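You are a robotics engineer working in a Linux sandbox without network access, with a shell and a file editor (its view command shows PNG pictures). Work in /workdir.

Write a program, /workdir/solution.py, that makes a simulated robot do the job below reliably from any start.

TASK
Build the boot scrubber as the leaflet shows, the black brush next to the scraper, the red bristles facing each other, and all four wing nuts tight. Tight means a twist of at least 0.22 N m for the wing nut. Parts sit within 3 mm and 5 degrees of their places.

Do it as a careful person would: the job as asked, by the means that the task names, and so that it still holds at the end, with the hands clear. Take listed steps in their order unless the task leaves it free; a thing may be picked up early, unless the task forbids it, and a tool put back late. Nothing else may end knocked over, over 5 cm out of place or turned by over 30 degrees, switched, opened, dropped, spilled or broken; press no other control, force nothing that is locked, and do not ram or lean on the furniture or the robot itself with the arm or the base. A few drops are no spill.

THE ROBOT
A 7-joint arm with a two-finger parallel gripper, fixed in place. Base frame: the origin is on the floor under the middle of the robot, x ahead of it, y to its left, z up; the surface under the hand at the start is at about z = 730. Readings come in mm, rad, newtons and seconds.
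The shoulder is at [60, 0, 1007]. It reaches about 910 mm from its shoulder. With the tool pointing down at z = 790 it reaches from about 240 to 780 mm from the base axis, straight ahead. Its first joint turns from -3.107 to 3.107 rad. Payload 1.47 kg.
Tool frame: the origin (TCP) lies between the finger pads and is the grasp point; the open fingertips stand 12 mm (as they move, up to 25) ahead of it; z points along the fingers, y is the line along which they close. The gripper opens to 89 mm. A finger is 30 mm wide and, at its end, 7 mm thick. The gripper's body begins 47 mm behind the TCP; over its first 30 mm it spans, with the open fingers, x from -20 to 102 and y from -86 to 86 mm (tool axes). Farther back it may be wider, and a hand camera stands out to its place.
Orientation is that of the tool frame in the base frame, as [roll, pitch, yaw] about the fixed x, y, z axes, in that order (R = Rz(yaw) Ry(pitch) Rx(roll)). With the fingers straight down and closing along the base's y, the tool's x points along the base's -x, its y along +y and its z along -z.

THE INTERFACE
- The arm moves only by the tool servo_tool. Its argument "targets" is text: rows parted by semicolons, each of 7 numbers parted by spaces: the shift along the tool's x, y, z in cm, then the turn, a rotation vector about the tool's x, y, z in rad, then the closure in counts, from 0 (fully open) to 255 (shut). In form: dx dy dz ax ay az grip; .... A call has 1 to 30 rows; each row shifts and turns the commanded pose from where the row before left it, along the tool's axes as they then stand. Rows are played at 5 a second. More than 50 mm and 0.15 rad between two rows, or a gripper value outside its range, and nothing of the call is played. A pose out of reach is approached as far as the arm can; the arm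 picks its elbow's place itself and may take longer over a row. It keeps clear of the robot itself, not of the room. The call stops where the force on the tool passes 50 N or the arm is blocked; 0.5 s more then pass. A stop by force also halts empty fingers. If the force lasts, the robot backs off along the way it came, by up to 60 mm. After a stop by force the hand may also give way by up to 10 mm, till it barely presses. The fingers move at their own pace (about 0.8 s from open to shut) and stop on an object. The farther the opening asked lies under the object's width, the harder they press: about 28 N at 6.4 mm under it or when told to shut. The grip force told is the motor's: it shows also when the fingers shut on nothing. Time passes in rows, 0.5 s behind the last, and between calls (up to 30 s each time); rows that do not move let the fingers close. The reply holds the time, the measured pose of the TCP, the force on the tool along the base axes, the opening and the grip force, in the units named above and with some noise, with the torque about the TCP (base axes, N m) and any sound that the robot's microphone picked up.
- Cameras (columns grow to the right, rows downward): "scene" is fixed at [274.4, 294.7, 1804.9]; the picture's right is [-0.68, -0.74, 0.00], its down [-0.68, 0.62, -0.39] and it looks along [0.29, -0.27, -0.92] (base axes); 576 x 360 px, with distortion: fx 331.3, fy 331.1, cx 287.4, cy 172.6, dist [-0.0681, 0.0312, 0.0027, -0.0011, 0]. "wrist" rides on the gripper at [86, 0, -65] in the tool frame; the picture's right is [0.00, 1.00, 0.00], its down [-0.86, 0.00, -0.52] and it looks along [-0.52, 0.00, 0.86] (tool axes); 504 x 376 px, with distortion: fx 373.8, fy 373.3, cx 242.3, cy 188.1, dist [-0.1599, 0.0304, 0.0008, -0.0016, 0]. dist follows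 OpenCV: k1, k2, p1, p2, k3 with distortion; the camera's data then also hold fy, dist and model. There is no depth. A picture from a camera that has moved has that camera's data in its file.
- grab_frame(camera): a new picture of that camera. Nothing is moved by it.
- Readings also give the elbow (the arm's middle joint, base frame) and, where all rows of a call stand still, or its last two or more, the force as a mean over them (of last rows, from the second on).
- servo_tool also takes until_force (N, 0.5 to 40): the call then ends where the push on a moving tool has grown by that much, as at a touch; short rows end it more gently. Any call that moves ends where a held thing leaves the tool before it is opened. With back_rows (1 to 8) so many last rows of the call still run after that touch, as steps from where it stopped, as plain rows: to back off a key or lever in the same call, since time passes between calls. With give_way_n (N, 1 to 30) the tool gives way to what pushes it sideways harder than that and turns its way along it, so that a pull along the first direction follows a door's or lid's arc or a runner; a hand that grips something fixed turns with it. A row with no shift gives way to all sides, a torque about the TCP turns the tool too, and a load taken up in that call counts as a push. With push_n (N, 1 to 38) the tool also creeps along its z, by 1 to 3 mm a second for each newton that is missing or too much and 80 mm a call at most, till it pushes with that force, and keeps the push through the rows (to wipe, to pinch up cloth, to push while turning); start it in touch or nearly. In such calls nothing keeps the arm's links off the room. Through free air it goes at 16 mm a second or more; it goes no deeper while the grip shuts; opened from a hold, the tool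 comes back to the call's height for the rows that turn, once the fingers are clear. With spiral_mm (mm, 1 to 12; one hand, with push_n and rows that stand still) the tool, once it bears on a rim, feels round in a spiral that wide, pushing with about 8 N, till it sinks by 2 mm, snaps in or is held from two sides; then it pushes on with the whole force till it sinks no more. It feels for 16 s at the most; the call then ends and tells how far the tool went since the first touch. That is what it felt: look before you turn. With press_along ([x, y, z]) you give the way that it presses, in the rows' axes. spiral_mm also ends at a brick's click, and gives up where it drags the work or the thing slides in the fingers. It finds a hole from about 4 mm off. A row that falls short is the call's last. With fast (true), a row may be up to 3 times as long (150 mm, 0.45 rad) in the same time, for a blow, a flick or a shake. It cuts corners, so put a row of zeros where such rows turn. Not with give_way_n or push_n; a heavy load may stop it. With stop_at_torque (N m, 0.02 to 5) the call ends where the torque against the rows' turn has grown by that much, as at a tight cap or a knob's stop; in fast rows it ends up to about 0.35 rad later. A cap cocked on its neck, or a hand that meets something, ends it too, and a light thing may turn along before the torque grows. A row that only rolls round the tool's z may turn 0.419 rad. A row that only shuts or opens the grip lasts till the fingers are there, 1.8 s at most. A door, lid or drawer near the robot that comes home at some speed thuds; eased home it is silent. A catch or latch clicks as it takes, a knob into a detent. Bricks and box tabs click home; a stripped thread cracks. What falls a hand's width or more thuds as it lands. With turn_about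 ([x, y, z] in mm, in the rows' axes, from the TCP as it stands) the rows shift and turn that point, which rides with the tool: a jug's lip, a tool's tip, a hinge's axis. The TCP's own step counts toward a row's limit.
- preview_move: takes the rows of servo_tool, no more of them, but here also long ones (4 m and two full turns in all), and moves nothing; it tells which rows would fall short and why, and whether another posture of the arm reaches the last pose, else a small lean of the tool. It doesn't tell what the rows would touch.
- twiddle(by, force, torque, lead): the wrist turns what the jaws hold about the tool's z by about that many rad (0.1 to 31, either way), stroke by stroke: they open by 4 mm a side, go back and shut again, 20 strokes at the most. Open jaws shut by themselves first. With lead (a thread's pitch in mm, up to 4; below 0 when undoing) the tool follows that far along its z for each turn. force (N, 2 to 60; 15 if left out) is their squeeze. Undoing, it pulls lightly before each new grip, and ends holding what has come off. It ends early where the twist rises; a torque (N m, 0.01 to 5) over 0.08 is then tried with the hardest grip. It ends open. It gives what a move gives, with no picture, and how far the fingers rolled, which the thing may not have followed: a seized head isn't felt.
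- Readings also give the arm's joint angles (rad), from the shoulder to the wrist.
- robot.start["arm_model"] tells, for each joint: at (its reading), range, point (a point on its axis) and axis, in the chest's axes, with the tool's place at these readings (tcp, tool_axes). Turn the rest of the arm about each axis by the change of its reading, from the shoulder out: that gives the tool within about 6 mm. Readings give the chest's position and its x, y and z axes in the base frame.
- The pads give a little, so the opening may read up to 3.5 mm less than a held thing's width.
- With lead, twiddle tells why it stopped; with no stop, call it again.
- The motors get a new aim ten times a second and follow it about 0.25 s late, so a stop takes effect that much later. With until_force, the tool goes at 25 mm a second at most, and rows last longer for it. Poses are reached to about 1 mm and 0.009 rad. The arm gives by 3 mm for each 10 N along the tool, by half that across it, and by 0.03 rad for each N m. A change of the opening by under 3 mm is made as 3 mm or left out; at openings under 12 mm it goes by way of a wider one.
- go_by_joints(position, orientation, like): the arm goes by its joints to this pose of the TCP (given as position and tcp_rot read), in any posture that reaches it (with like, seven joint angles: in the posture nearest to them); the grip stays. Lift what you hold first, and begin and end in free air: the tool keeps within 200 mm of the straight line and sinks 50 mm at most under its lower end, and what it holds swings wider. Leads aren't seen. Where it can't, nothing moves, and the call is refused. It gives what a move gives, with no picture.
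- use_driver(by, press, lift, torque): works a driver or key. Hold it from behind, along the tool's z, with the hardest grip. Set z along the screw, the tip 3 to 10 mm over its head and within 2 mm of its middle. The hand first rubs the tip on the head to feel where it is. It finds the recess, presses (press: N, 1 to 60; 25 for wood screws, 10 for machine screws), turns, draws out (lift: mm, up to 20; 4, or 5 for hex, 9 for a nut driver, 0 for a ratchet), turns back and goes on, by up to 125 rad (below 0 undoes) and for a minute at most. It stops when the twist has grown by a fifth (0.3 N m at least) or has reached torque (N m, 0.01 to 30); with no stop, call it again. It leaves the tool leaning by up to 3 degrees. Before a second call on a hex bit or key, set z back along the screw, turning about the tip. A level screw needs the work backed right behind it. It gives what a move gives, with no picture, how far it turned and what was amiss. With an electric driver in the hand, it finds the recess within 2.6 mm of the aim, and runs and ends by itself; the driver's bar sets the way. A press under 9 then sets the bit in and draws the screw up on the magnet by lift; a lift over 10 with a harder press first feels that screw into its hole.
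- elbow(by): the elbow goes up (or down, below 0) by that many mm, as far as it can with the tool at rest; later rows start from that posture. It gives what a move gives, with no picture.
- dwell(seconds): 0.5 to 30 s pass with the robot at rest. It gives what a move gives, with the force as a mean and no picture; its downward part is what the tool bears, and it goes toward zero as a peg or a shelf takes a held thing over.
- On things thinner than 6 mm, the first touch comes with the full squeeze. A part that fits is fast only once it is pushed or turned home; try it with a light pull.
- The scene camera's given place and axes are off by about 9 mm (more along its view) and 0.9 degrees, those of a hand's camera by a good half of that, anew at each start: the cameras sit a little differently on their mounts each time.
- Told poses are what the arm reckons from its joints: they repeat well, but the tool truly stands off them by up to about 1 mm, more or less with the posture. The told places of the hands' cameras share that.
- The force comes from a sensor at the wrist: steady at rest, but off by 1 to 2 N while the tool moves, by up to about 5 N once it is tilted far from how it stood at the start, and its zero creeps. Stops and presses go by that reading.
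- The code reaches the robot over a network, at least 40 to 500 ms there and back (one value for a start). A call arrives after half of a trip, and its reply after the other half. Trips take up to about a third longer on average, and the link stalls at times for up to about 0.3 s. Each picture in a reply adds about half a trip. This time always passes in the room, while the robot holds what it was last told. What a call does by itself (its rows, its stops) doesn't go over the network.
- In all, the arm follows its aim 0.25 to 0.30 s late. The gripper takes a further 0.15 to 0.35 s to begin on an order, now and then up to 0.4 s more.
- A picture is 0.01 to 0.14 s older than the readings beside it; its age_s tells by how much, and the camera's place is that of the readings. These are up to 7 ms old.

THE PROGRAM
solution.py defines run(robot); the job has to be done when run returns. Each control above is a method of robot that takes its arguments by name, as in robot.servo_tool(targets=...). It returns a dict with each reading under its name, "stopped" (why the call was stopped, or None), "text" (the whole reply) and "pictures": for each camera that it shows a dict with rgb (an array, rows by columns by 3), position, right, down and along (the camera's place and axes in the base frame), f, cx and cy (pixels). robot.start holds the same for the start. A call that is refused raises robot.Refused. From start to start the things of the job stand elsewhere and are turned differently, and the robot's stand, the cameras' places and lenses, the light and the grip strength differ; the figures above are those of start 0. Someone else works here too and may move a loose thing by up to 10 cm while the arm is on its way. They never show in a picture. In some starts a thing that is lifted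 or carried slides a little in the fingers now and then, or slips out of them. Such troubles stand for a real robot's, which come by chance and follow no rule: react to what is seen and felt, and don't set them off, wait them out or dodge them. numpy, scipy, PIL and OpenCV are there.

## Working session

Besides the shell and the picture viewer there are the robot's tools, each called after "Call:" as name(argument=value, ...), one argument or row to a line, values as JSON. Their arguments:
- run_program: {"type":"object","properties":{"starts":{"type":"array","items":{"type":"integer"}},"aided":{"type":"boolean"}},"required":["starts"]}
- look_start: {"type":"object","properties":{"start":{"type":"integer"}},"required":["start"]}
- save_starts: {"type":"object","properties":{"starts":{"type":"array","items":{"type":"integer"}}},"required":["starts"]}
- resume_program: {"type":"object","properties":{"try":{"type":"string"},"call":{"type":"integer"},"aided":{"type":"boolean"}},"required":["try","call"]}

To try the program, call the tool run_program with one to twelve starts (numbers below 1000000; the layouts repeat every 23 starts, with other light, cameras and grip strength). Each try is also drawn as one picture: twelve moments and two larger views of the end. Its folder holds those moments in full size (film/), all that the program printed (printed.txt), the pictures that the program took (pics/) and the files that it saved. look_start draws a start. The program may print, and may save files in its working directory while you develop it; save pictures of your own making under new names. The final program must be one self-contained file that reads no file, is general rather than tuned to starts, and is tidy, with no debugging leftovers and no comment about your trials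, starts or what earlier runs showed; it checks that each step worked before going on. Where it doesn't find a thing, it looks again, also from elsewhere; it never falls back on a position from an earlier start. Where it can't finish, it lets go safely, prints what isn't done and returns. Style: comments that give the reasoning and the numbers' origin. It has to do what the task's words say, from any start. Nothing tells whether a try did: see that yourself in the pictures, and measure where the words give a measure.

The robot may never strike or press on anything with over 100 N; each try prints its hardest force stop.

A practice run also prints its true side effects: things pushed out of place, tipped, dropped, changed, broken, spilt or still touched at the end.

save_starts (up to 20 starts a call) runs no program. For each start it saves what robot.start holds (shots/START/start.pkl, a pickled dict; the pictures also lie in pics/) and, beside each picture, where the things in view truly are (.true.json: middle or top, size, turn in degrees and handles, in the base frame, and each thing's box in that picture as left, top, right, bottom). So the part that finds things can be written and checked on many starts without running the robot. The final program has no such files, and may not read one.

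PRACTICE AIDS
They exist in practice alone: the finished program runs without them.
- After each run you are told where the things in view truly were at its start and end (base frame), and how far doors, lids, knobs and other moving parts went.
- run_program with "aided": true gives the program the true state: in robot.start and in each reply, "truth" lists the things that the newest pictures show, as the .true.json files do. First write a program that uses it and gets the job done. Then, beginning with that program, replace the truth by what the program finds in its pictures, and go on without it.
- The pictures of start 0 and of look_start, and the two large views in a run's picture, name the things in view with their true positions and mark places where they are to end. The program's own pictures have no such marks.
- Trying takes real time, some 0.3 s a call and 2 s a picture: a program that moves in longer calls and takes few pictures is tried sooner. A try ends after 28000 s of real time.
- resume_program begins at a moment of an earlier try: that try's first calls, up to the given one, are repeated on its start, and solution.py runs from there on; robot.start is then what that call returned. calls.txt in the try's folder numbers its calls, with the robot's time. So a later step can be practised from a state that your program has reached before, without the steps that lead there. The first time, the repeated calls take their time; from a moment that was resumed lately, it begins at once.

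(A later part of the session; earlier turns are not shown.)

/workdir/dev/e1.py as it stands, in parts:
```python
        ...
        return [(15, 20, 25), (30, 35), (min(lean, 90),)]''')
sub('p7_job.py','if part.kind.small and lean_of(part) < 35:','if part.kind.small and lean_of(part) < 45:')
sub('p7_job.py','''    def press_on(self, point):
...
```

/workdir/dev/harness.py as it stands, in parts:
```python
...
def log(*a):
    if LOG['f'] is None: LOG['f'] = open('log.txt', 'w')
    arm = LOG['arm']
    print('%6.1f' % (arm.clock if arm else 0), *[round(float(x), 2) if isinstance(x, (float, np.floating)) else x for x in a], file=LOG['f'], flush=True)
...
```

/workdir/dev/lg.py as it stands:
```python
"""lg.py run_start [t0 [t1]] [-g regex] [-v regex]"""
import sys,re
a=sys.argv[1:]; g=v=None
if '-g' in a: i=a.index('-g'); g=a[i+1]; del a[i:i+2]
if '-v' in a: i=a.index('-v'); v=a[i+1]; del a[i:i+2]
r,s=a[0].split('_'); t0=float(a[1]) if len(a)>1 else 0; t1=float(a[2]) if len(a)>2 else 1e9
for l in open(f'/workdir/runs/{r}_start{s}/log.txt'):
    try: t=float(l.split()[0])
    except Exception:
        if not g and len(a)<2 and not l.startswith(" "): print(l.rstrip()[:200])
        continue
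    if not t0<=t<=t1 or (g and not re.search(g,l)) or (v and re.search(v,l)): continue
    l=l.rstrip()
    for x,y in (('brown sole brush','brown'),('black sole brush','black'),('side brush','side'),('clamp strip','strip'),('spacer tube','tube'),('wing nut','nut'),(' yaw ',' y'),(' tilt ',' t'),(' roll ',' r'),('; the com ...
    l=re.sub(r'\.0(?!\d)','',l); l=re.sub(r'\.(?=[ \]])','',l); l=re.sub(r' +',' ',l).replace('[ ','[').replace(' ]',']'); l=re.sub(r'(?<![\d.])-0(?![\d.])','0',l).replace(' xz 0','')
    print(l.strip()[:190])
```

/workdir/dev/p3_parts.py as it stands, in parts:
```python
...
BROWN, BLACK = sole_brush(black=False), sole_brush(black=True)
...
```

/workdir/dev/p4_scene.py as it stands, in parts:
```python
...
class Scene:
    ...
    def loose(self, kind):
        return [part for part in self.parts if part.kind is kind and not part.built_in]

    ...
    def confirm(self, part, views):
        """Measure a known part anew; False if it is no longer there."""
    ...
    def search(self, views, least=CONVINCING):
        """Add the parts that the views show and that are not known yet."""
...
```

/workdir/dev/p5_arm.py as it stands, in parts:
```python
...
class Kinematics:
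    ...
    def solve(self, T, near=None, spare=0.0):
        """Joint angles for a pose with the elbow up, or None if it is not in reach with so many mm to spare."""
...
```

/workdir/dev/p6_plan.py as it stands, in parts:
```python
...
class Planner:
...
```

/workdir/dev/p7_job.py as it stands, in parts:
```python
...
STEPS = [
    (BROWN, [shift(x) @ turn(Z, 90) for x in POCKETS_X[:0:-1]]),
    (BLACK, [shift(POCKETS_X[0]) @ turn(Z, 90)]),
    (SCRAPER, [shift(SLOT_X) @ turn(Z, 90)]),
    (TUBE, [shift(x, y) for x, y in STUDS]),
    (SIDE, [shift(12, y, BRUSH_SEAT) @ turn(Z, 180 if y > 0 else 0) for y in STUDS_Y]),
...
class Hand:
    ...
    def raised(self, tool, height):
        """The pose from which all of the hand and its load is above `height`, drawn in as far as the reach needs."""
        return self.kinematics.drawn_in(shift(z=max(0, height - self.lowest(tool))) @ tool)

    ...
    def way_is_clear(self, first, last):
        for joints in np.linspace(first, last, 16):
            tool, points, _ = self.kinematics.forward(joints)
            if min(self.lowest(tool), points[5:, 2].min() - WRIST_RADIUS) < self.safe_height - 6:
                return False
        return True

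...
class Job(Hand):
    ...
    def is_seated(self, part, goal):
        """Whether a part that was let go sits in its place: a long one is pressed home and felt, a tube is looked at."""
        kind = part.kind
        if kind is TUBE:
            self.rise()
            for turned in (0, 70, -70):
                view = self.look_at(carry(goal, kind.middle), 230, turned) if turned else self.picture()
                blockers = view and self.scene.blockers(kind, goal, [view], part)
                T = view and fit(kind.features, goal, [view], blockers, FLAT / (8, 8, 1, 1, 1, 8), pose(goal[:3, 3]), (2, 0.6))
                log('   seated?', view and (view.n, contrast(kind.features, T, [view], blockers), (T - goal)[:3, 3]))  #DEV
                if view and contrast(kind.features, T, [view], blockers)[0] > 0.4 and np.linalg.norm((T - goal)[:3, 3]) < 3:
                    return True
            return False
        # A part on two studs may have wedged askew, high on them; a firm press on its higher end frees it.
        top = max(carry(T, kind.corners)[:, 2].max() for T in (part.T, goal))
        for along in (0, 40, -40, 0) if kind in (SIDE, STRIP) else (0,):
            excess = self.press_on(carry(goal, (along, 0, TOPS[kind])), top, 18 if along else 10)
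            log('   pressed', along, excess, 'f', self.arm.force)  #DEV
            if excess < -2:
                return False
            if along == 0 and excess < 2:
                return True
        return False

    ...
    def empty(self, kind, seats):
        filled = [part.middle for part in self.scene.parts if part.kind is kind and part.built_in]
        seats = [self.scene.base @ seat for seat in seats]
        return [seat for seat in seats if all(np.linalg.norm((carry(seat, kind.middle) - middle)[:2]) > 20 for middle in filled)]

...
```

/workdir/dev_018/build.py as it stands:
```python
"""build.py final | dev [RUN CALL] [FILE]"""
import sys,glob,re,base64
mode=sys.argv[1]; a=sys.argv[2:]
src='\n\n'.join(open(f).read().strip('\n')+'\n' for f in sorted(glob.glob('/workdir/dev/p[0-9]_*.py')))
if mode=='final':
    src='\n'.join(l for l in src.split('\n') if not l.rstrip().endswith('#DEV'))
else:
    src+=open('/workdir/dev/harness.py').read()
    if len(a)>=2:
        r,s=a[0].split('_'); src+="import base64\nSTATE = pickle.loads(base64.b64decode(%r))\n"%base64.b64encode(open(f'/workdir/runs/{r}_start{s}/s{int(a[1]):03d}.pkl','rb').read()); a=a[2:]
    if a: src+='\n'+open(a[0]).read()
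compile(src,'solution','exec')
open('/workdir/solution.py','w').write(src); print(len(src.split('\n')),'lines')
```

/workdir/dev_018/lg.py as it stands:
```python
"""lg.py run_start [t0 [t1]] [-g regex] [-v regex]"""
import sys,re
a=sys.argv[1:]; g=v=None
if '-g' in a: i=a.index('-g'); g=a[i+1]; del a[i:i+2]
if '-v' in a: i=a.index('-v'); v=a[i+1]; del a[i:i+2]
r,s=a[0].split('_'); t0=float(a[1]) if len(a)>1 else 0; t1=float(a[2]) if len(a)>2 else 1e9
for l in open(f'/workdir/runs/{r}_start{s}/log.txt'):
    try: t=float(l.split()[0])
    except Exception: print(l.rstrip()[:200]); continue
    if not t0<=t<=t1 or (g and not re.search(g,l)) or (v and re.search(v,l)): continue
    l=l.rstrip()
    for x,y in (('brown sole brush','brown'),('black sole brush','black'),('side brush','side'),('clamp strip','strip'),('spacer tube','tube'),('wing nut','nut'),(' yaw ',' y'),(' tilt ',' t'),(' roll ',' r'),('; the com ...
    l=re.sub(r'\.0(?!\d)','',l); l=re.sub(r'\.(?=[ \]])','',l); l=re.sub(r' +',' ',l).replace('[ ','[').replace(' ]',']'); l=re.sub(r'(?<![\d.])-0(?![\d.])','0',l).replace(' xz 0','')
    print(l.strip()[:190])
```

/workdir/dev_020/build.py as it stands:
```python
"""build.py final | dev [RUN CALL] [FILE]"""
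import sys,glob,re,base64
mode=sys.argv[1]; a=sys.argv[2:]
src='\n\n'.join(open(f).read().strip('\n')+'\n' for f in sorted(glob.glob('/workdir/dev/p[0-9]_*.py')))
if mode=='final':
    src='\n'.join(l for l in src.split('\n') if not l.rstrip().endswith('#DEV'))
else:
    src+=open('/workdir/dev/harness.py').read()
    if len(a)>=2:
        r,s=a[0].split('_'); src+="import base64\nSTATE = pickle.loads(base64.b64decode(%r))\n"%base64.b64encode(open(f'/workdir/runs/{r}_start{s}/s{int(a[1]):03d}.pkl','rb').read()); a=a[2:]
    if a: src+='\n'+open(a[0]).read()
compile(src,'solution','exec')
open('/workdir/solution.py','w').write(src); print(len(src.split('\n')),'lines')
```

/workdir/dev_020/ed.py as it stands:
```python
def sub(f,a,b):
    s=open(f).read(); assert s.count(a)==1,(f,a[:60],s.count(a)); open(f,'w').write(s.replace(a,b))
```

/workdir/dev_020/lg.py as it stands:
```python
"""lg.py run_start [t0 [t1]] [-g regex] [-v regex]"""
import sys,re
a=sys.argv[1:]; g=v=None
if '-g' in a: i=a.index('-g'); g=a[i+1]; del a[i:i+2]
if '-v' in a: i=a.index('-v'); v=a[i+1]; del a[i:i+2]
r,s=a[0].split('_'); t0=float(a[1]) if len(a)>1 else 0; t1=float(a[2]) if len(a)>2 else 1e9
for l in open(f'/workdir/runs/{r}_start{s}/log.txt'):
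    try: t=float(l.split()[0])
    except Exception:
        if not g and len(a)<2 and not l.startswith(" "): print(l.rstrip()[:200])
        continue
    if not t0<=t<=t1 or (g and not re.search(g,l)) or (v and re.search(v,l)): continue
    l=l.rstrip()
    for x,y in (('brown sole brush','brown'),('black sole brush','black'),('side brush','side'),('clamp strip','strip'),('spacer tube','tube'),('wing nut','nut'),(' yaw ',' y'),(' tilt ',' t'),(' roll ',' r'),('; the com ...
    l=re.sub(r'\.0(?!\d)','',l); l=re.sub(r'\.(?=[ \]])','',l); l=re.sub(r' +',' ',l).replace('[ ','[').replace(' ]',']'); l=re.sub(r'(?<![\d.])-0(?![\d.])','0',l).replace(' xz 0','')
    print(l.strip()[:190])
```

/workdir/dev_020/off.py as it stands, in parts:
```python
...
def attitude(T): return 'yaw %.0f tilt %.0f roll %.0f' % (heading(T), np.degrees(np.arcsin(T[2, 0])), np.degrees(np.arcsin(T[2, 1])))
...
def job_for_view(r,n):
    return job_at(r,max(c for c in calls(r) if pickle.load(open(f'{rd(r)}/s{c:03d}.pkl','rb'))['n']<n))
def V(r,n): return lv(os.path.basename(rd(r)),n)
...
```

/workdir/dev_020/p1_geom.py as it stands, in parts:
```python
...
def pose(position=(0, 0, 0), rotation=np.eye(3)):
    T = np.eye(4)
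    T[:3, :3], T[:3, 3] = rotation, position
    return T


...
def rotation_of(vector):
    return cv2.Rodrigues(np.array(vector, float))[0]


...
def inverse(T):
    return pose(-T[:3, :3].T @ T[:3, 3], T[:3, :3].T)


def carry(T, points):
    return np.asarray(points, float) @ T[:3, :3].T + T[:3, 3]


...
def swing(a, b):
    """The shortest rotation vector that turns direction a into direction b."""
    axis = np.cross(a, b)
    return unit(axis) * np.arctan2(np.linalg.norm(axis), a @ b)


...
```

```bash
cd /workdir/dev; python3 lg.py 025_110 118 175; echo ------; python3 lg.py 025_113 118 175; echo; awk '$2>118 && $2<140' ../runs/025_start110/trace.txt | cut -c1-250
```

```text
119.5 seen 15 black [778.6 -359.6 761.2] y90 t0 [1 1] | [778 -359 760] y-90 t0
125.2 seen 16 black [778.8 -359.6 761.5] y90 t0 [0.97 0.95] | [778 -359 760] y-90 t0
125.2 plan stage y-93 t9 r-20 w 44 70 cost 150 rough -> [403.8 -80.3 730.9] y-13 t9 r-20
132.1 astray [1.4 -1 5.4] [-0.1 0.3 4.6] 1 {} False
132.1 grip 40 off [1.7 -3.2 -4.3] f [-0.1 0.3 4.6]
132.1 TROUBLE no clear way was found
133.1 astray [1.4 -1 5.4] [-0.1 0.5 4.7] 1 {} False
138.3 in hand 17 [0.6 0 0.1] [64 0.59] w 39.7 black [404.7 -79.9 880.8] y-170 t0 | [404 -80 883] y9 t3
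144.6 put down dz -1.4 True
147.8 fetch black [403.9 -80.7 748.5] y-170 t0 call 69
156.9 seen 19 black [403.6 -81.1 750.3] y-170 t0 [0.98 0.97] | [403 -80 749] y10 t0
156.9 found tube [424 37.5 748.9] y-2 t0 1 | [424 38 748] y65 t0
162.1 seen 20 black [403.3 -81.1 750.3] y-170 t0 [0.94 0.91] | [403 -80 749] y10 t0
162.1 plan final y-170 t10 r0 w 40 58 cost 10 -> [623.7 -59.5 748.9] y-90 t10 r0
168.3 grip 40 off [0.1 -0.2 -0.2] f [-0.1 0.4 -0.1]
172.5 in hand 21 [0.3 0.1 0] [72 0.69] w 40 black [623.6 -59.4 880.8] y-90 t0 | [623 -58 879] y90 t0
------
118.4 seen 15 black [776.7 -307.9 760.9] y90 t0 [1 1] | [778 -309 760] y-90 t0
123.8 seen 16 black [776.2 -308.3 760.9] y90 t0 [0.96 0.93] | [778 -309 760] y-90 t0
123.8 plan stage y-92 t10 r-14 w 44 70 cost 138 rough -> [401.5 12.3 730.6] y8 t10 r-14
129.6 grip 40.6 off [-0.7 -0.3 -0.3] f [0 -0.1 0.4]
129.6 TROUBLE no clear way was found
135.7 in hand 17 [0.2 0 0.1] [72 0.94] w 40.6 black [401.7 12.3 880.6] y-150 t0 | [403 12 882] y29 t1
141.6 put down dz -0.89 True
144.7 fetch black [401.4 12.1 748.7] y-150 t0 call 70
153.2 seen 19 black [401 12.5 750.1] y-151 t0 [0.92 0.95] | [403 12 749] y29 t0
158.2 seen 20 black [401.1 12.3 750.1] y-151 t0 [0.88 0.83] | [403 12 749] y29 t0
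158.2 plan final y-151 t10 r0 w 40 58 cost 10 -> [621.5 -7.7 748.6] y-90 t10 r0
164.6 grip 40 off [-0.5 0.4 0.3] f [0.2 -0.2 0.3]
168.4 in hand 21 [-0.3 5.6 0] [72 0.65] w 40 black [621.6 -7.9 875.2] y-90 t0 | [623 -8 874] y90 t1
173.8 touch at -2.56 f [0 -0.2 -0.6] t [-4 2 0]

54 119.5 go_by_joints  {} [749.0, -356.2, 909.1] f [0.0, 0.2, 0.1] t [-0.03, 0.01, -0.01] w 88.3 0.1 q [-0.54, 0.92, 0.03, 0.97, 0.25, 0.88, -0.65]  []
56 123.8 go_by_joints  {} [760.0, -351.9, 904.1] f [0.2, 0.2, 0.2] t [-0.01, 0.03, -0.01] w 88.3 0.0 q [-0.45, 0.95, -0.03, 0.93, 0.04, 0.87, 1.12]  []
57 125.2 servo_tool 3 {} [767.5, -355.1, 836.8] f [0.4, 0.5, -0.3] t [-0.07, 0.04, -0.03] w 70.4 0.1 q [-0.45, 1.07, -0.04, 0.91, 0.04, 0.77, 1.11]  []
59 130.0 servo_tool 13 {'until_force': 6} [771.6, -357.6, 778.2] f [0.0, 0.0, 0.0] t [0.0, 0.0, 0.0] w 70.4 0.0 q [-0.45, 1.19, -0.04, 0.86, 0.05, 0.7, 1.11]  []
60 132.1 servo_tool 1 {} [772.7, -358.2, 783.3] f [-0.1, 0.3, 4.6] t [0.0, 0.09, -0.01] w 40.0 23.3 q [-0.45, 1.19, -0.04, 0.84, 0.05, 0.71, 1.11]  []
61 133.1 servo_tool 1 {} [772.7, -358.2, 783.3] f [-0.1, 0.5, 4.7] t [-0.03, 0.08, -0.02] w 40.0 22.7 q [-0.45, 1.19, -0.04, 0.84, 0.05, 0.71, 1.11]  []
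62 135.0 servo_tool 5 {} [760.4, -352.3, 904.9] f [0.2, 0.2, -1.1] t [-0.04, 0.02, -0.01] w 40.0 23.0 q [-0.44, 0.96, -0.05, 0.92, 0.05, 0.88, 1.11]  []
63 138.3 go_by_joints  {} [404.0, -83.6, 902.6] f [-0.2, 0.3, -1.0] t [-0.04, -0.05, 0.0] w 39.7 23.0 q [-0.35, -0.35, -0.0, 2.61, 0.32, 0.84, -0.73]  []
```

```bash
cd /workdir/dev; cat off.py; cat lg.py; cat t7.py; cat x3.py; cat short.py
```

```text
from dv import *
import time,sys,os
def log(*a): print(*[round(float(x),2) if isinstance(x,(float,np.floating)) else x for x in a])
def six(step): return np.r_[step[:3], np.degrees(step[3:])].round(1)
def attitude(T): return 'yaw %.0f tilt %.0f roll %.0f' % (heading(T), np.degrees(np.arcsin(T[2, 0])), np.degrees(np.arcsin(T[2, 1])))
LOG={}
def note(*a): pass
def true_of(p, view):
    L = [t for t in (getattr(view,'truth',None) or []) if p.kind.name in t['name']]
    if not L: return ''
    t = min(L, key=lambda t: np.linalg.norm(t['centre'] - p.middle))
    return f"| true {t['centre']} yaw {t['yaw']} tilt {t['tilt']}"
def rd(r): a,b=r.split('_'); return f'/workdir/runs/{a}_start{b}'
def calls(r): return sorted(int(os.path.basename(f)[1:-4]) for f in glob.glob(rd(r)+'/s[0-9]*.pkl'))
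def job_at(r,call):
    call=max(c for c in calls(r) if c<=call)
    S=pickle.load(open(f'{rd(r)}/s{call:03d}.pkl','rb'))
    class R: start=dict(S['start'],**S['last'])
    job=Job(R); job.arm.__dict__.update(S['arm']); job.scene=Scene(S['base']); job.scene.board=S.get('board',S['base']); job.safe_height=S['safe']; job.n=S['n']
    for d in S['parts']:
        p=Part(None,None); p.__dict__.update(d); p.kind=next(k for k in KINDS if k.name==d['kind']); job.scene.parts.append(p)
    return job
def job_for_view(r,n):
    return job_at(r,max(c for c in calls(r) if pickle.load(open(f'{rd(r)}/s{c:03d}.pkl','rb'))['n']<n))
def V(r,n): return lv(os.path.basename(rd(r)),n)
import dv as _dv
for _k in ('log','six','attitude','LOG','note','true_of'): setattr(_dv,_k,globals()[_k])
def zoom(v,parts,z=3,r=60,mat=None,c=None):
    im=draw(v,parts,z) if mat is None else np.dstack([np.uint8(cv2.resize(v.score[mat],None,fx=z,fy=z).clip(0,2)*127)]*3)
    c=(v.project(parts[0].middle if c is None else c)*z).astype(int); R=int(r*z)
    im=cv2.copyMakeBorder(im,R,R,R,R,cv2.BORDER_CONSTANT); c=c.clip(0,v.size*z)
    return lab(im[c[1]:c[1]+2*R,c[0]:c[0]+2*R],getattr(v,'n',''))
"""lg.py run_start [t0 [t1]] [-g regex] [-v regex]"""
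import sys,re
a=sys.argv[1:]; g=v=None
if '-g' in a: i=a.index('-g'); g=a[i+1]; del a[i:i+2]
if '-v' in a: i=a.index('-v'); v=a[i+1]; del a[i:i+2]
r,s=a[0].split('_'); t0=float(a[1]) if len(a)>1 else 0; t1=float(a[2]) if len(a)>2 else 1e9
for l in open(f'/workdir/runs/{r}_start{s}/log.txt'):
    try: t=float(l.split()[0])
    except Exception:
        if not g and len(a)<2 and not l.startswith(" "): print(l.rstrip()[:200])
        continue
    if not t0<=t<=t1 or (g and not re.search(g,l)) or (v and re.search(v,l)): continue
    l=l.rstrip()
    for x,y in (('brown sole brush','brown'),('black sole brush','black'),('side brush','side'),('clamp strip','strip'),('spacer tube','tube'),('wing nut','nut'),(' yaw ',' y'),(' tilt ',' t'),(' roll ',' r'),('; the commanded pose is now the measured one',''),('stopped in row','row'),('| true','|'),(', ',' ')): l=l.replace(x,y)
    l=re.sub(r'\.0(?!\d)','',l); l=re.sub(r'\.(?=[ \]])','',l); l=re.sub(r' +',' ',l).replace('[ ','[').replace(' ]',']'); l=re.sub(r'(?<![\d.])-0(?![\d.])','0',l).replace(' xz 0','')
    print(l.strip()[:190])
"""offline plan regression: t7.py RUN..."""
from off import *
from multiprocessing import Pool
def one(a):
    run,call=a
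    job=job_at(run,call); sc=job.scene
    if sc.slack_nuts(): return ''
    for kind,seats in STEPS:
        seats=job.empty(kind,seats)
        if seats: break
    else: return ''
    if not sc.loose(kind): return ''
    part = min(sc.loose(kind), key=lambda p: (p.tries, lean_of(p) > 35, np.linalg.norm(p.middle[:2])))
    t=time.time()
    plan=Planner(sc,job.kinematics,part,job.arm.target).plan(seats)
    s='None' if plan is None else 'shove' if isinstance(plan,Shove) else ('final' if plan.final else 'stage %s lean %.0f %s'%(plan.goal[:3,3].round(),lean_of(Part(kind,plan.goal)),attitude(plan.goal @ inverse(part.T) @ plan.grasp.tool)))+' cost %.0f'%plan.grasp.cost
    if s.startswith('final') and plan.grasp.cost<25 and time.time()-t<3: return ''
    return f'{run} {call} {desc(part)[:52]} -> {s} {time.time()-t:.1f}s'
if __name__=='__main__':
    L=[(r,c) for r in sys.argv[1:] for c in calls(r)]
    with Pool(os.cpu_count()) as p:
        for s in p.map(one,L,1):
            if s: print(s)
def _b(self):
    arm = self.arm
    self.persist(lambda: self.scene, lambda: self.survey(self.find_base()), 3, "the base was not found")
    scene = self.scene; seats = self.empty(SIDE, STEPS[4][1])
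    part = min(scene.loose(SIDE), key=lambda p: np.linalg.norm(p.middle[:2])); part.tries = 1
    plan = self.close_in(part, seats); self.take(part, plan.grasp)
    goal = self.build_in(plan.goal); seated = arm.target
    for off in [(1.3, 0), (-1.3, 0), (0, 1.3), (0, -1.3), (0.9, 0.9), (-0.9, -0.9), (0.9, -0.9), (-0.9, 0.9)]:
        arm.feel(shift(z=43) @ seated, 14, 4); arm.rows(arm.steps_to(shift(*off, 43) @ seated, 4))
        log('OFFSET', off, arm.force)
        self.pass_shoulder(seated[2, 3] - 1 + 34.5)
        arm.feel(shift(z=10 + seated[2, 3] - arm.target[2, 3]) @ arm.target, 14, 4)
        v = self.picture(); log('  result', (arm.tool - seated)[:3, 3], bool(arm.stopped), true_of(Part(SIDE, goal), v))
    arm.feel(seated, 14, 4); self.let_go(); self.base_in_doubt = True; self.rise(); self.check_base()
Job.build = _b
STEPS = STEPS[:2]
def _b(self):
    self.persist(lambda: self.scene, lambda: self.survey(self.find_base()), 3, "the base was not found")
    for kind, seats in STEPS: self.carry_out(kind, seats)
Job.build = _b
```

```bash
cd /workdir/dev; cat > t2.py <<'E'
from off import *
for run,n in (('025_110',16),('025_113',16)):
    job=job_for_view(run,n); sc=job.scene; K=job.kinematics
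    part=sc.loose(BLACK)[0]; v=V(run,n)
    sc.confirm(part,[V(run,n-1),v])
    seats=job.empty(BLACK,STEPS[1][1])
    plan=Planner(sc,K,part,v.tool).plan(seats)
    print(attitude(plan.grasp.tool), plan.goal[:3,3])
    g=plan.grasp
    job.part,job.held=part,inverse(g.tool)@part.T
    held=job.held
    middle = pose(carry(held, part.kind.middle))
    job.held = middle @ pose(rotation=rotation_of(swing(held[:3, 1], Y * np.sign(held[1, 1])) / 2)) @ inverse(middle) @ held
    for H in (held,job.held):
        goal=plan.goal@inverse(H)
        print(' goal',attitude(goal),goal[:3,3],K.solve(goal))
        j=K.solve(g.tool); posture=K.solve(goal)
        if posture is None: continue
        for extra in (0,20,45,80,130):
            s,e=(job.raised(T,job.safe_height+extra) for T in (g.tool,goal))
            f,l=K.solve(s,j),K.solve(e,posture)
            print('  ',extra,f,l, f is not None and l is not None and job.way_is_clear(f,l))
E
python3 t2.py
```

```text
yaw -93 tilt 9 roll -20 [403.79 -80.28 730.91]
 goal yaw -13 tilt 9 roll -20 [401.65 -87.05 766.49] [-0.35  0.06  0.    2.68  0.96  0.46 -1.03]
   0 [-0.47  0.97  0.    0.9  -0.    0.88  1.13] [-0.44 -0.37 -0.    2.64  0.51  0.85 -0.58] True
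   20 [-0.47  0.94  0.    0.89 -0.    0.92  1.13] [-0.45 -0.4  -0.    2.61  0.49  0.91 -0.55] True
   45 [-0.47  0.9  -0.    0.9  -0.    0.96  1.13] [-0.46 -0.44 -0.    2.57  0.46  0.99 -0.51] True
   80 [-0.47  0.83 -0.    0.91 -0.    1.01  1.13] [-0.47 -0.48 -0.    2.5   0.43  1.09 -0.47] True
   130 [-0.47  0.76 -0.    0.89 -0.    1.1   1.13] [-0.49 -0.51 -0.    2.38  0.41  1.24 -0.41] True
 goal yaw -11 tilt 10 roll -10 [402.15 -84.11 767.46] None
yaw -92 tilt 10 roll -14 [401.49  12.32 730.6 ]
 goal yaw 8 tilt 10 roll -14 [401.     7.91 763.92] [-0.01  0.02  0.    2.74  0.86  0.36 -0.97]
   0 [-0.39  0.95  0.    0.89 -0.08  1.    1.24] [-0.12 -0.42 -0.    2.69  0.39  0.81 -0.54] True
   20 [-0.39  0.92  0.    0.9  -0.08  1.04  1.24] [-0.13 -0.46 -0.    2.66  0.37  0.87 -0.51] True
   45 [-0.39  0.88 -0.    0.9  -0.08  1.07  1.23] [-0.14 -0.5  -0.    2.61  0.35  0.96 -0.48] True
   80 [-0.39  0.82 -0.    0.9  -0.08  1.13  1.23] [-0.15 -0.54 -0.    2.54  0.33  1.07 -0.45] True
   130 [-0.39  0.73 -0.    0.9  -0.08  1.22  1.22] [-0.16 -0.56 -0.    2.42  0.31  1.21 -0.41] True
 goal yaw 9 tilt 10 roll -7 [400.69   9.66 764.34] None
```

```bash
cd /workdir/dev; python3 lg.py 025_113 378 412; echo; awk '$2>385 && $2<405' ../runs/025_start113/trace.txt | cut -c1-250; echo -----; python3 lg.py 025_109 90 150; echo -----; python3 lg.py 025_95 890 950 -v 'stroke|twist'; echo -----; python3 lg.py 025_100 570 640 -v 'stroke|twist'
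```

```text
381.4 in hand 43 [-0.1 6.1 -0.5] [52 0.93] w 57 side [682.8 -85.6 872.7] y0 t1 xz -1 | [684 -86 871] y90 t0
389.4 lowered [-0.3 -0.8 19.8] drop -6.11 f [3.5 -2.1 -14.1] stopped
392.3 astray [0.4 0.2 10.3] [-0.3 -0.3 0.1] 2 {} False
394.5 astray [0.7 0.5 10.1] [-0.1 -0.3 -0.1] 2 {} False
398.6 astray [1 -0.6 12.7] [-1.6 -0.3 4.7] 17 {'until_force': 10} False
398.6 pressed 0 0.67 f [-1.6 -0.3 4.7]
398.6 fetch strip [696.3 164.3 753.1] y0 t0 call 213
400.6 astray [-0.6 0 9.1] [0 -0.4 0.1] 2 {} False
403.6 seen 44 strip [697.2 164.6 751.7] y0 t0 [0.92 0.92] | [698 163 751] y-90 t0
403.6 plan final y0 t0 r8 w 28 46 cost 32 -> [683.5 84.3 818.6] y0 t0 r8
409.3 grip 28.2 off [-0.5 0.1 -0.3] f [0.1 -0.6 0.4]

208 387.0 servo_tool 10 {'until_force': 3} [686.3, -86.4, 869.1] f [0.1, -0.3, -1.4] t [0.04, 0.01, 0.01] w 57.0 27.5 q [-0.13, 0.72, -0.01, 1.28, -0.0, 1.22, -0.13]  []
209 389.4 servo_tool 13 {'until_force': 14} [685.7, -87.2, 844.1] f [3.5, -2.1, -14.1] t [0.13, -0.28, -0.07] w 57.0 27.2 q [-0.13, 0.74, -0.01, 1.32, -0.0, 1.16, -0.13] stopped in row 8: the force on the tool changed by as much as was aske []
210 391.2 servo_tool 1 {} [685.2, -87.2, 844.7] f [0.0, -0.4, 0.1] t [0.05, 0.0, 0.01] w 66.6 0.1 q [-0.13, 0.74, -0.01, 1.32, -0.0, 1.16, -0.13]  []
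211 392.3 servo_tool 2 {} [686.4, -86.2, 887.8] f [-0.3, -0.3, 0.1] t [0.06, -0.04, 0.01] w 66.6 0.1 q [-0.13, 0.7, -0.01, 1.26, -0.0, 1.26, -0.13]  []
212 394.5 servo_tool 2 {} [687.4, -99.4, 882.4] f [-0.1, -0.3, -0.1] t [0.05, -0.02, 0.0] w 0.0 22.4 q [-0.14, 0.72, -0.01, 1.25, -0.0, 1.25, -0.15]  []
213 398.6 servo_tool 17 {'until_force': 10} [687.7, -100.5, 843.1] f [-1.6, -0.3, 4.7] t [0.05, -0.05, 0.0] w 0.0 22.2 q [-0.14, 0.75, -0.01, 1.3, -0.0, 1.16, -0.15]  []
214 400.6 servo_tool 2 {} [686.1, -99.9, 895.7] f [0.0, -0.4, 0.1] t [0.07, -0.01, 0.0] w 46.1 0.0 q [-0.14, 0.71, -0.01, 1.22, -0.0, 1.29, -0.15]  []
215 402.1 go_by_joints  {} [697.5, 167.2, 893.3] f [0.0, 0.4, 0.1] t [-0.03, -0.01, 0.01] w 46.1 0.2 q [0.3, 0.78, -0.0, 1.12, -0.14, 1.29, 0.34]  []
216 403.6 servo_tool 4 {} [697.6, 166.3, 801.1] f [-0.3, -0.2, 0.0] t [0.03, -0.04, 0.02] w 46.1 0.0 q [0.3, 0.87, -0.01, 1.23, -0.14, 1.09, 0.37]  []
-----
92.1 in hand 14 [0 0 0] [0] w 40.1 brown [748.5 -58 881.3] y90 t0 | [747 -58 880] y-90 t0
98.2 touch at -3.28 f [-0.5 -0.2 -0.9] t [3 -6 3]
100.3 firmer -3.68 f [-0.8 -0.3 0] stopped
100.3 lowered [0.2 0 6.3] drop 4.78 f [-0.8 -0.3 0] stopped
107.7 pressed 0 2.23 f [-0.5 -0.2 0.7]
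107.7 TROUBLE it does not sit in its place
121.7 base checked 0.94 [0 0 0 0 0 0]
121.7 fetch brown [748.9 -59.2 774.6] y90 t0 call 61
131.3 seen 19 brown [749.5 -59.2 768.2] y90 t0 [0.95 0.97] | [747 -59 767] y-90 t0
135.2 seen 20 brown [749 -58.6 768.2] y90 t0 [0.9 0.85] | [747 -59 767] y-90 t0
135.2 plan final y-90 t10 r0 w 40 50 cost 77.5 -> [748.8 -59.2 749.3] y-90 t10 r0
140.9 grip 40.1 off [0.2 0.5 0.3] f [-0.5 0 -0.4]
143.8 in hand 21 [1.1 0.1 0.1] [68 0.92] w 40.1 brown [748 -60.8 881] y90 t0 | [747 -60 880] y-90 t0
-----
892 seen 66 nut [540.2 -384.4 749.1] y-113 t90 xz 12 [0.94 0.94] | [539 -383 749] y65 t90
900.3 seen 67 nut [539.6 -384.2 748.7] y-114 t89 xz 17 [0.94 0.94] | [539 -383 749] y65 t90
900.3 plan stage y166 t0 r0 w 37.89 49.89 cost 50 grounded -> [439.2 -266.1 738.2] y166 t0 r0
908.4 astray [1.5 0.1 2.4] [0.8 0.7 4.2] 1 {} False
908.4 grip 15.6 off [-1.4 0.5 -2.6] f [0.8 0.7 4.2]
908.4 TROUBLE the fingers closed to 16 mm
910.1 astray [1.1 0.1 2.4] [0.4 -0.3 -0.1] 1 {} False
911.7 fetch nut [539.6 -384.2 748.7] y-114 t89 xz 17 call 450
923.1 seen 69 nut [522.6 -380 751.6] y-9 t0 [0.93 0.92] | [522 -378 751] y-8 t0
927.3 seen 70 nut [522.5 -379.9 751.2] y-8 t0 [0.95 0.99] | [522 -378 751] y-8 t0
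927.3 plan final y172 t6 r0 w 3 18 cost 12 -> [753.7 -202.6 828.3] y-15 t6 r0
931.4 grip 3.6 off [-0.1 0 0.1] f [0.4 -0.2 -0.2]
936.9 in hand 71 [-0.3 -0.1 -0.1] [32 0.94] w 3.6 nut [749.8 -201.5 871.8] y165 t0 | [750 -200 872] y165 t0
941.5 touch at -0.93 f [0.4 -0.2 0.4] t [11 9 2]
943.5 firmer -6.73 f [0.2 -0.2 0] stopped
943.5 lowered [-0.8 0.5 0.2] drop 0 f [0.2 -0.2 0] stopped
-----
573 in hand 57 [-0.1 0.1 -0.1] [182 0.6] w 28.1 strip [684.7 48.2 874] y0 t0 | [685 49 874] y-90 t0
579.6 lowered [0.6 -0.1 6.7] drop 6.12 f [0.2 -0.1 -0.8]
586.8 pressed 0 0.24 f [-0.8 -0.1 1.5]
586.8 fetch strip [690.3 306.6 743] y0 t0 call 293
586.8 TROUBLE the hand cannot get at it
589.6 fetch strip [690.3 306.6 743] y0 t0 call 295
598 seen 59 strip [696.7 312.4 750.9] y0 t0 [0.91 0.91] | [698 313 751] y-90 t0
603.2 seen 60 strip [696.7 312.3 751.1] y0 t0 [0.85 0.78] | [698 313 751] y-90 t0
603.2 plan final y0 t0 r8 w 28 46 cost 40.8 -> [683.9 232 817.9] y0 t0 r8
609.1 grip 28.1 off [0.4 -0.1 0.7] f [0.7 0.2 -0.1]
612.5 in hand 61 [0 0.1 -0.1] [182 0.61] w 28.1 strip [683.5 231.4 874.3] y0 t0 | [685 232 875] y-90 t0
619 lowered [0 -0.6 8.1] drop 6.69 f [0.4 0.4 -0.9]
626.7 pressed 0 0.44 f [0.3 -0.2 1.4]
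626.7 fetch nut [471.7 1.3 738.3] y120 t90 xz -3 call 316
631.1 seen 62 nut [472.2 1.6 738.1] y120 t89 xz 5 [0.94 0.94] | [473 3 738] y120 t90
634.9 seen 63 nut [472.1 1.7 737.6] y120 t90 xz 1 [0.96 0.98] | [473 3 738] y120 t90
634.9 plan stage y15 t0 r0 w 37.65 49.65 cost 123 rough -> [436.9 37.8 738.1] y-5 t0 r0
```

```bash
cd /workdir/dev; cat > t2.py <<'E'
import glob,re,collections,numpy as np
D=collections.defaultdict(list)
for f in sorted(glob.glob('/workdir/runs/02[05]_*/log.txt')+glob.glob('/workdir/runs/019_*/log.txt')):
    k=None
    for l in open(f):
        m=re.search(r'fetch (\w+ \w+)',l)
        if m: k=m.group(1)
        if 'fetch scraper' in l: k='scraper'
        m=re.search(r'pressed (-?\d+) (-?[\d.]+)',l)
        if m and m.group(1)=='0': D[k].append(float(m.group(2)))
for k,v in D.items(): print(k,len(v),np.sort(v).round(1))
E
python3 t2.py
```

```text
brown sole 59 [0.5 0.6 0.7 0.7 0.7 0.7 0.7 0.7 0.8 0.8 0.8 0.8 0.8 0.9 0.9 0.9 0.9 0.9
 0.9 1.  1.  1.  1.  1.  1.  1.  1.  1.  1.  1.  1.1 1.1 1.1 1.1 1.1 1.1
 1.1 1.1 1.1 1.1 1.2 1.2 1.2 1.2 1.3 1.3 1.3 1.3 1.3 1.3 1.3 1.4 1.4 1.6
 1.6 1.6 1.6 2.  2.2]
black sole 29 [0.7 0.7 0.8 0.8 0.9 0.9 0.9 0.9 1.  1.  1.  1.  1.  1.  1.1 1.1 1.1 1.1
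 1.1 1.1 1.1 1.2 1.2 1.2 1.2 1.4 1.4 1.4 1.5]
scraper 28 [0.6 0.6 0.8 0.8 0.8 0.9 0.9 0.9 1.  1.  1.  1.  1.  1.1 1.1 1.1 1.1 1.1
 1.1 1.2 1.3 1.3 1.3 1.3 1.4 1.4 1.4 1.8]
side brush 53 [-0.6  0.4  0.6  0.7  0.7  0.8  0.8  0.8  0.9  0.9  0.9  0.9  0.9  0.9
  1.   1.   1.   1.   1.   1.   1.   1.   1.1  1.1  1.1  1.1  1.1  1.1
  1.1  1.1  1.1  1.1  1.1  1.1  1.1  1.2  1.2  1.2  1.2  1.3  1.3  1.3
  1.4  1.4  1.5  1.5  1.5  1.5  1.5  1.7  1.7 32.  32.3]
clamp strip 50 [-12.1  -0.2  -0.1   0.1   0.1   0.1   0.2   0.2   0.2   0.2   0.2   0.3
   0.3   0.3   0.3   0.3   0.4   0.4   0.4   0.4   0.4   0.4   0.4   0.5
   0.5   0.5   0.5   0.5   0.5   0.5   0.6   0.6   0.6   0.6   0.6   0.6
   0.7   0.7   0.8   0.8   0.8   0.8   0.8   0.9   0.9   1.    1.    1.2
   1.4   1.5]
```

```bash
cd /workdir/dev; cat ed.py; python3 - <<'E'
from ed import sub
sub('p7_job.py','if along == 0 and excess < 2:','if along == 0 and excess < 3:    # the arm gives by 1 mm of these')
E
grep -n "excess < 3" p7_job.py; python3 build.py dev
```

```text
def sub(f,a,b):
    s=open(f).read(); assert s.count(a)==1,(f,a[:60],s.count(a)); open(f,'w').write(s.replace(a,b))
400:            if along == 0 and excess < 3:    # the arm gives by 1 mm of these
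2114 lines
```

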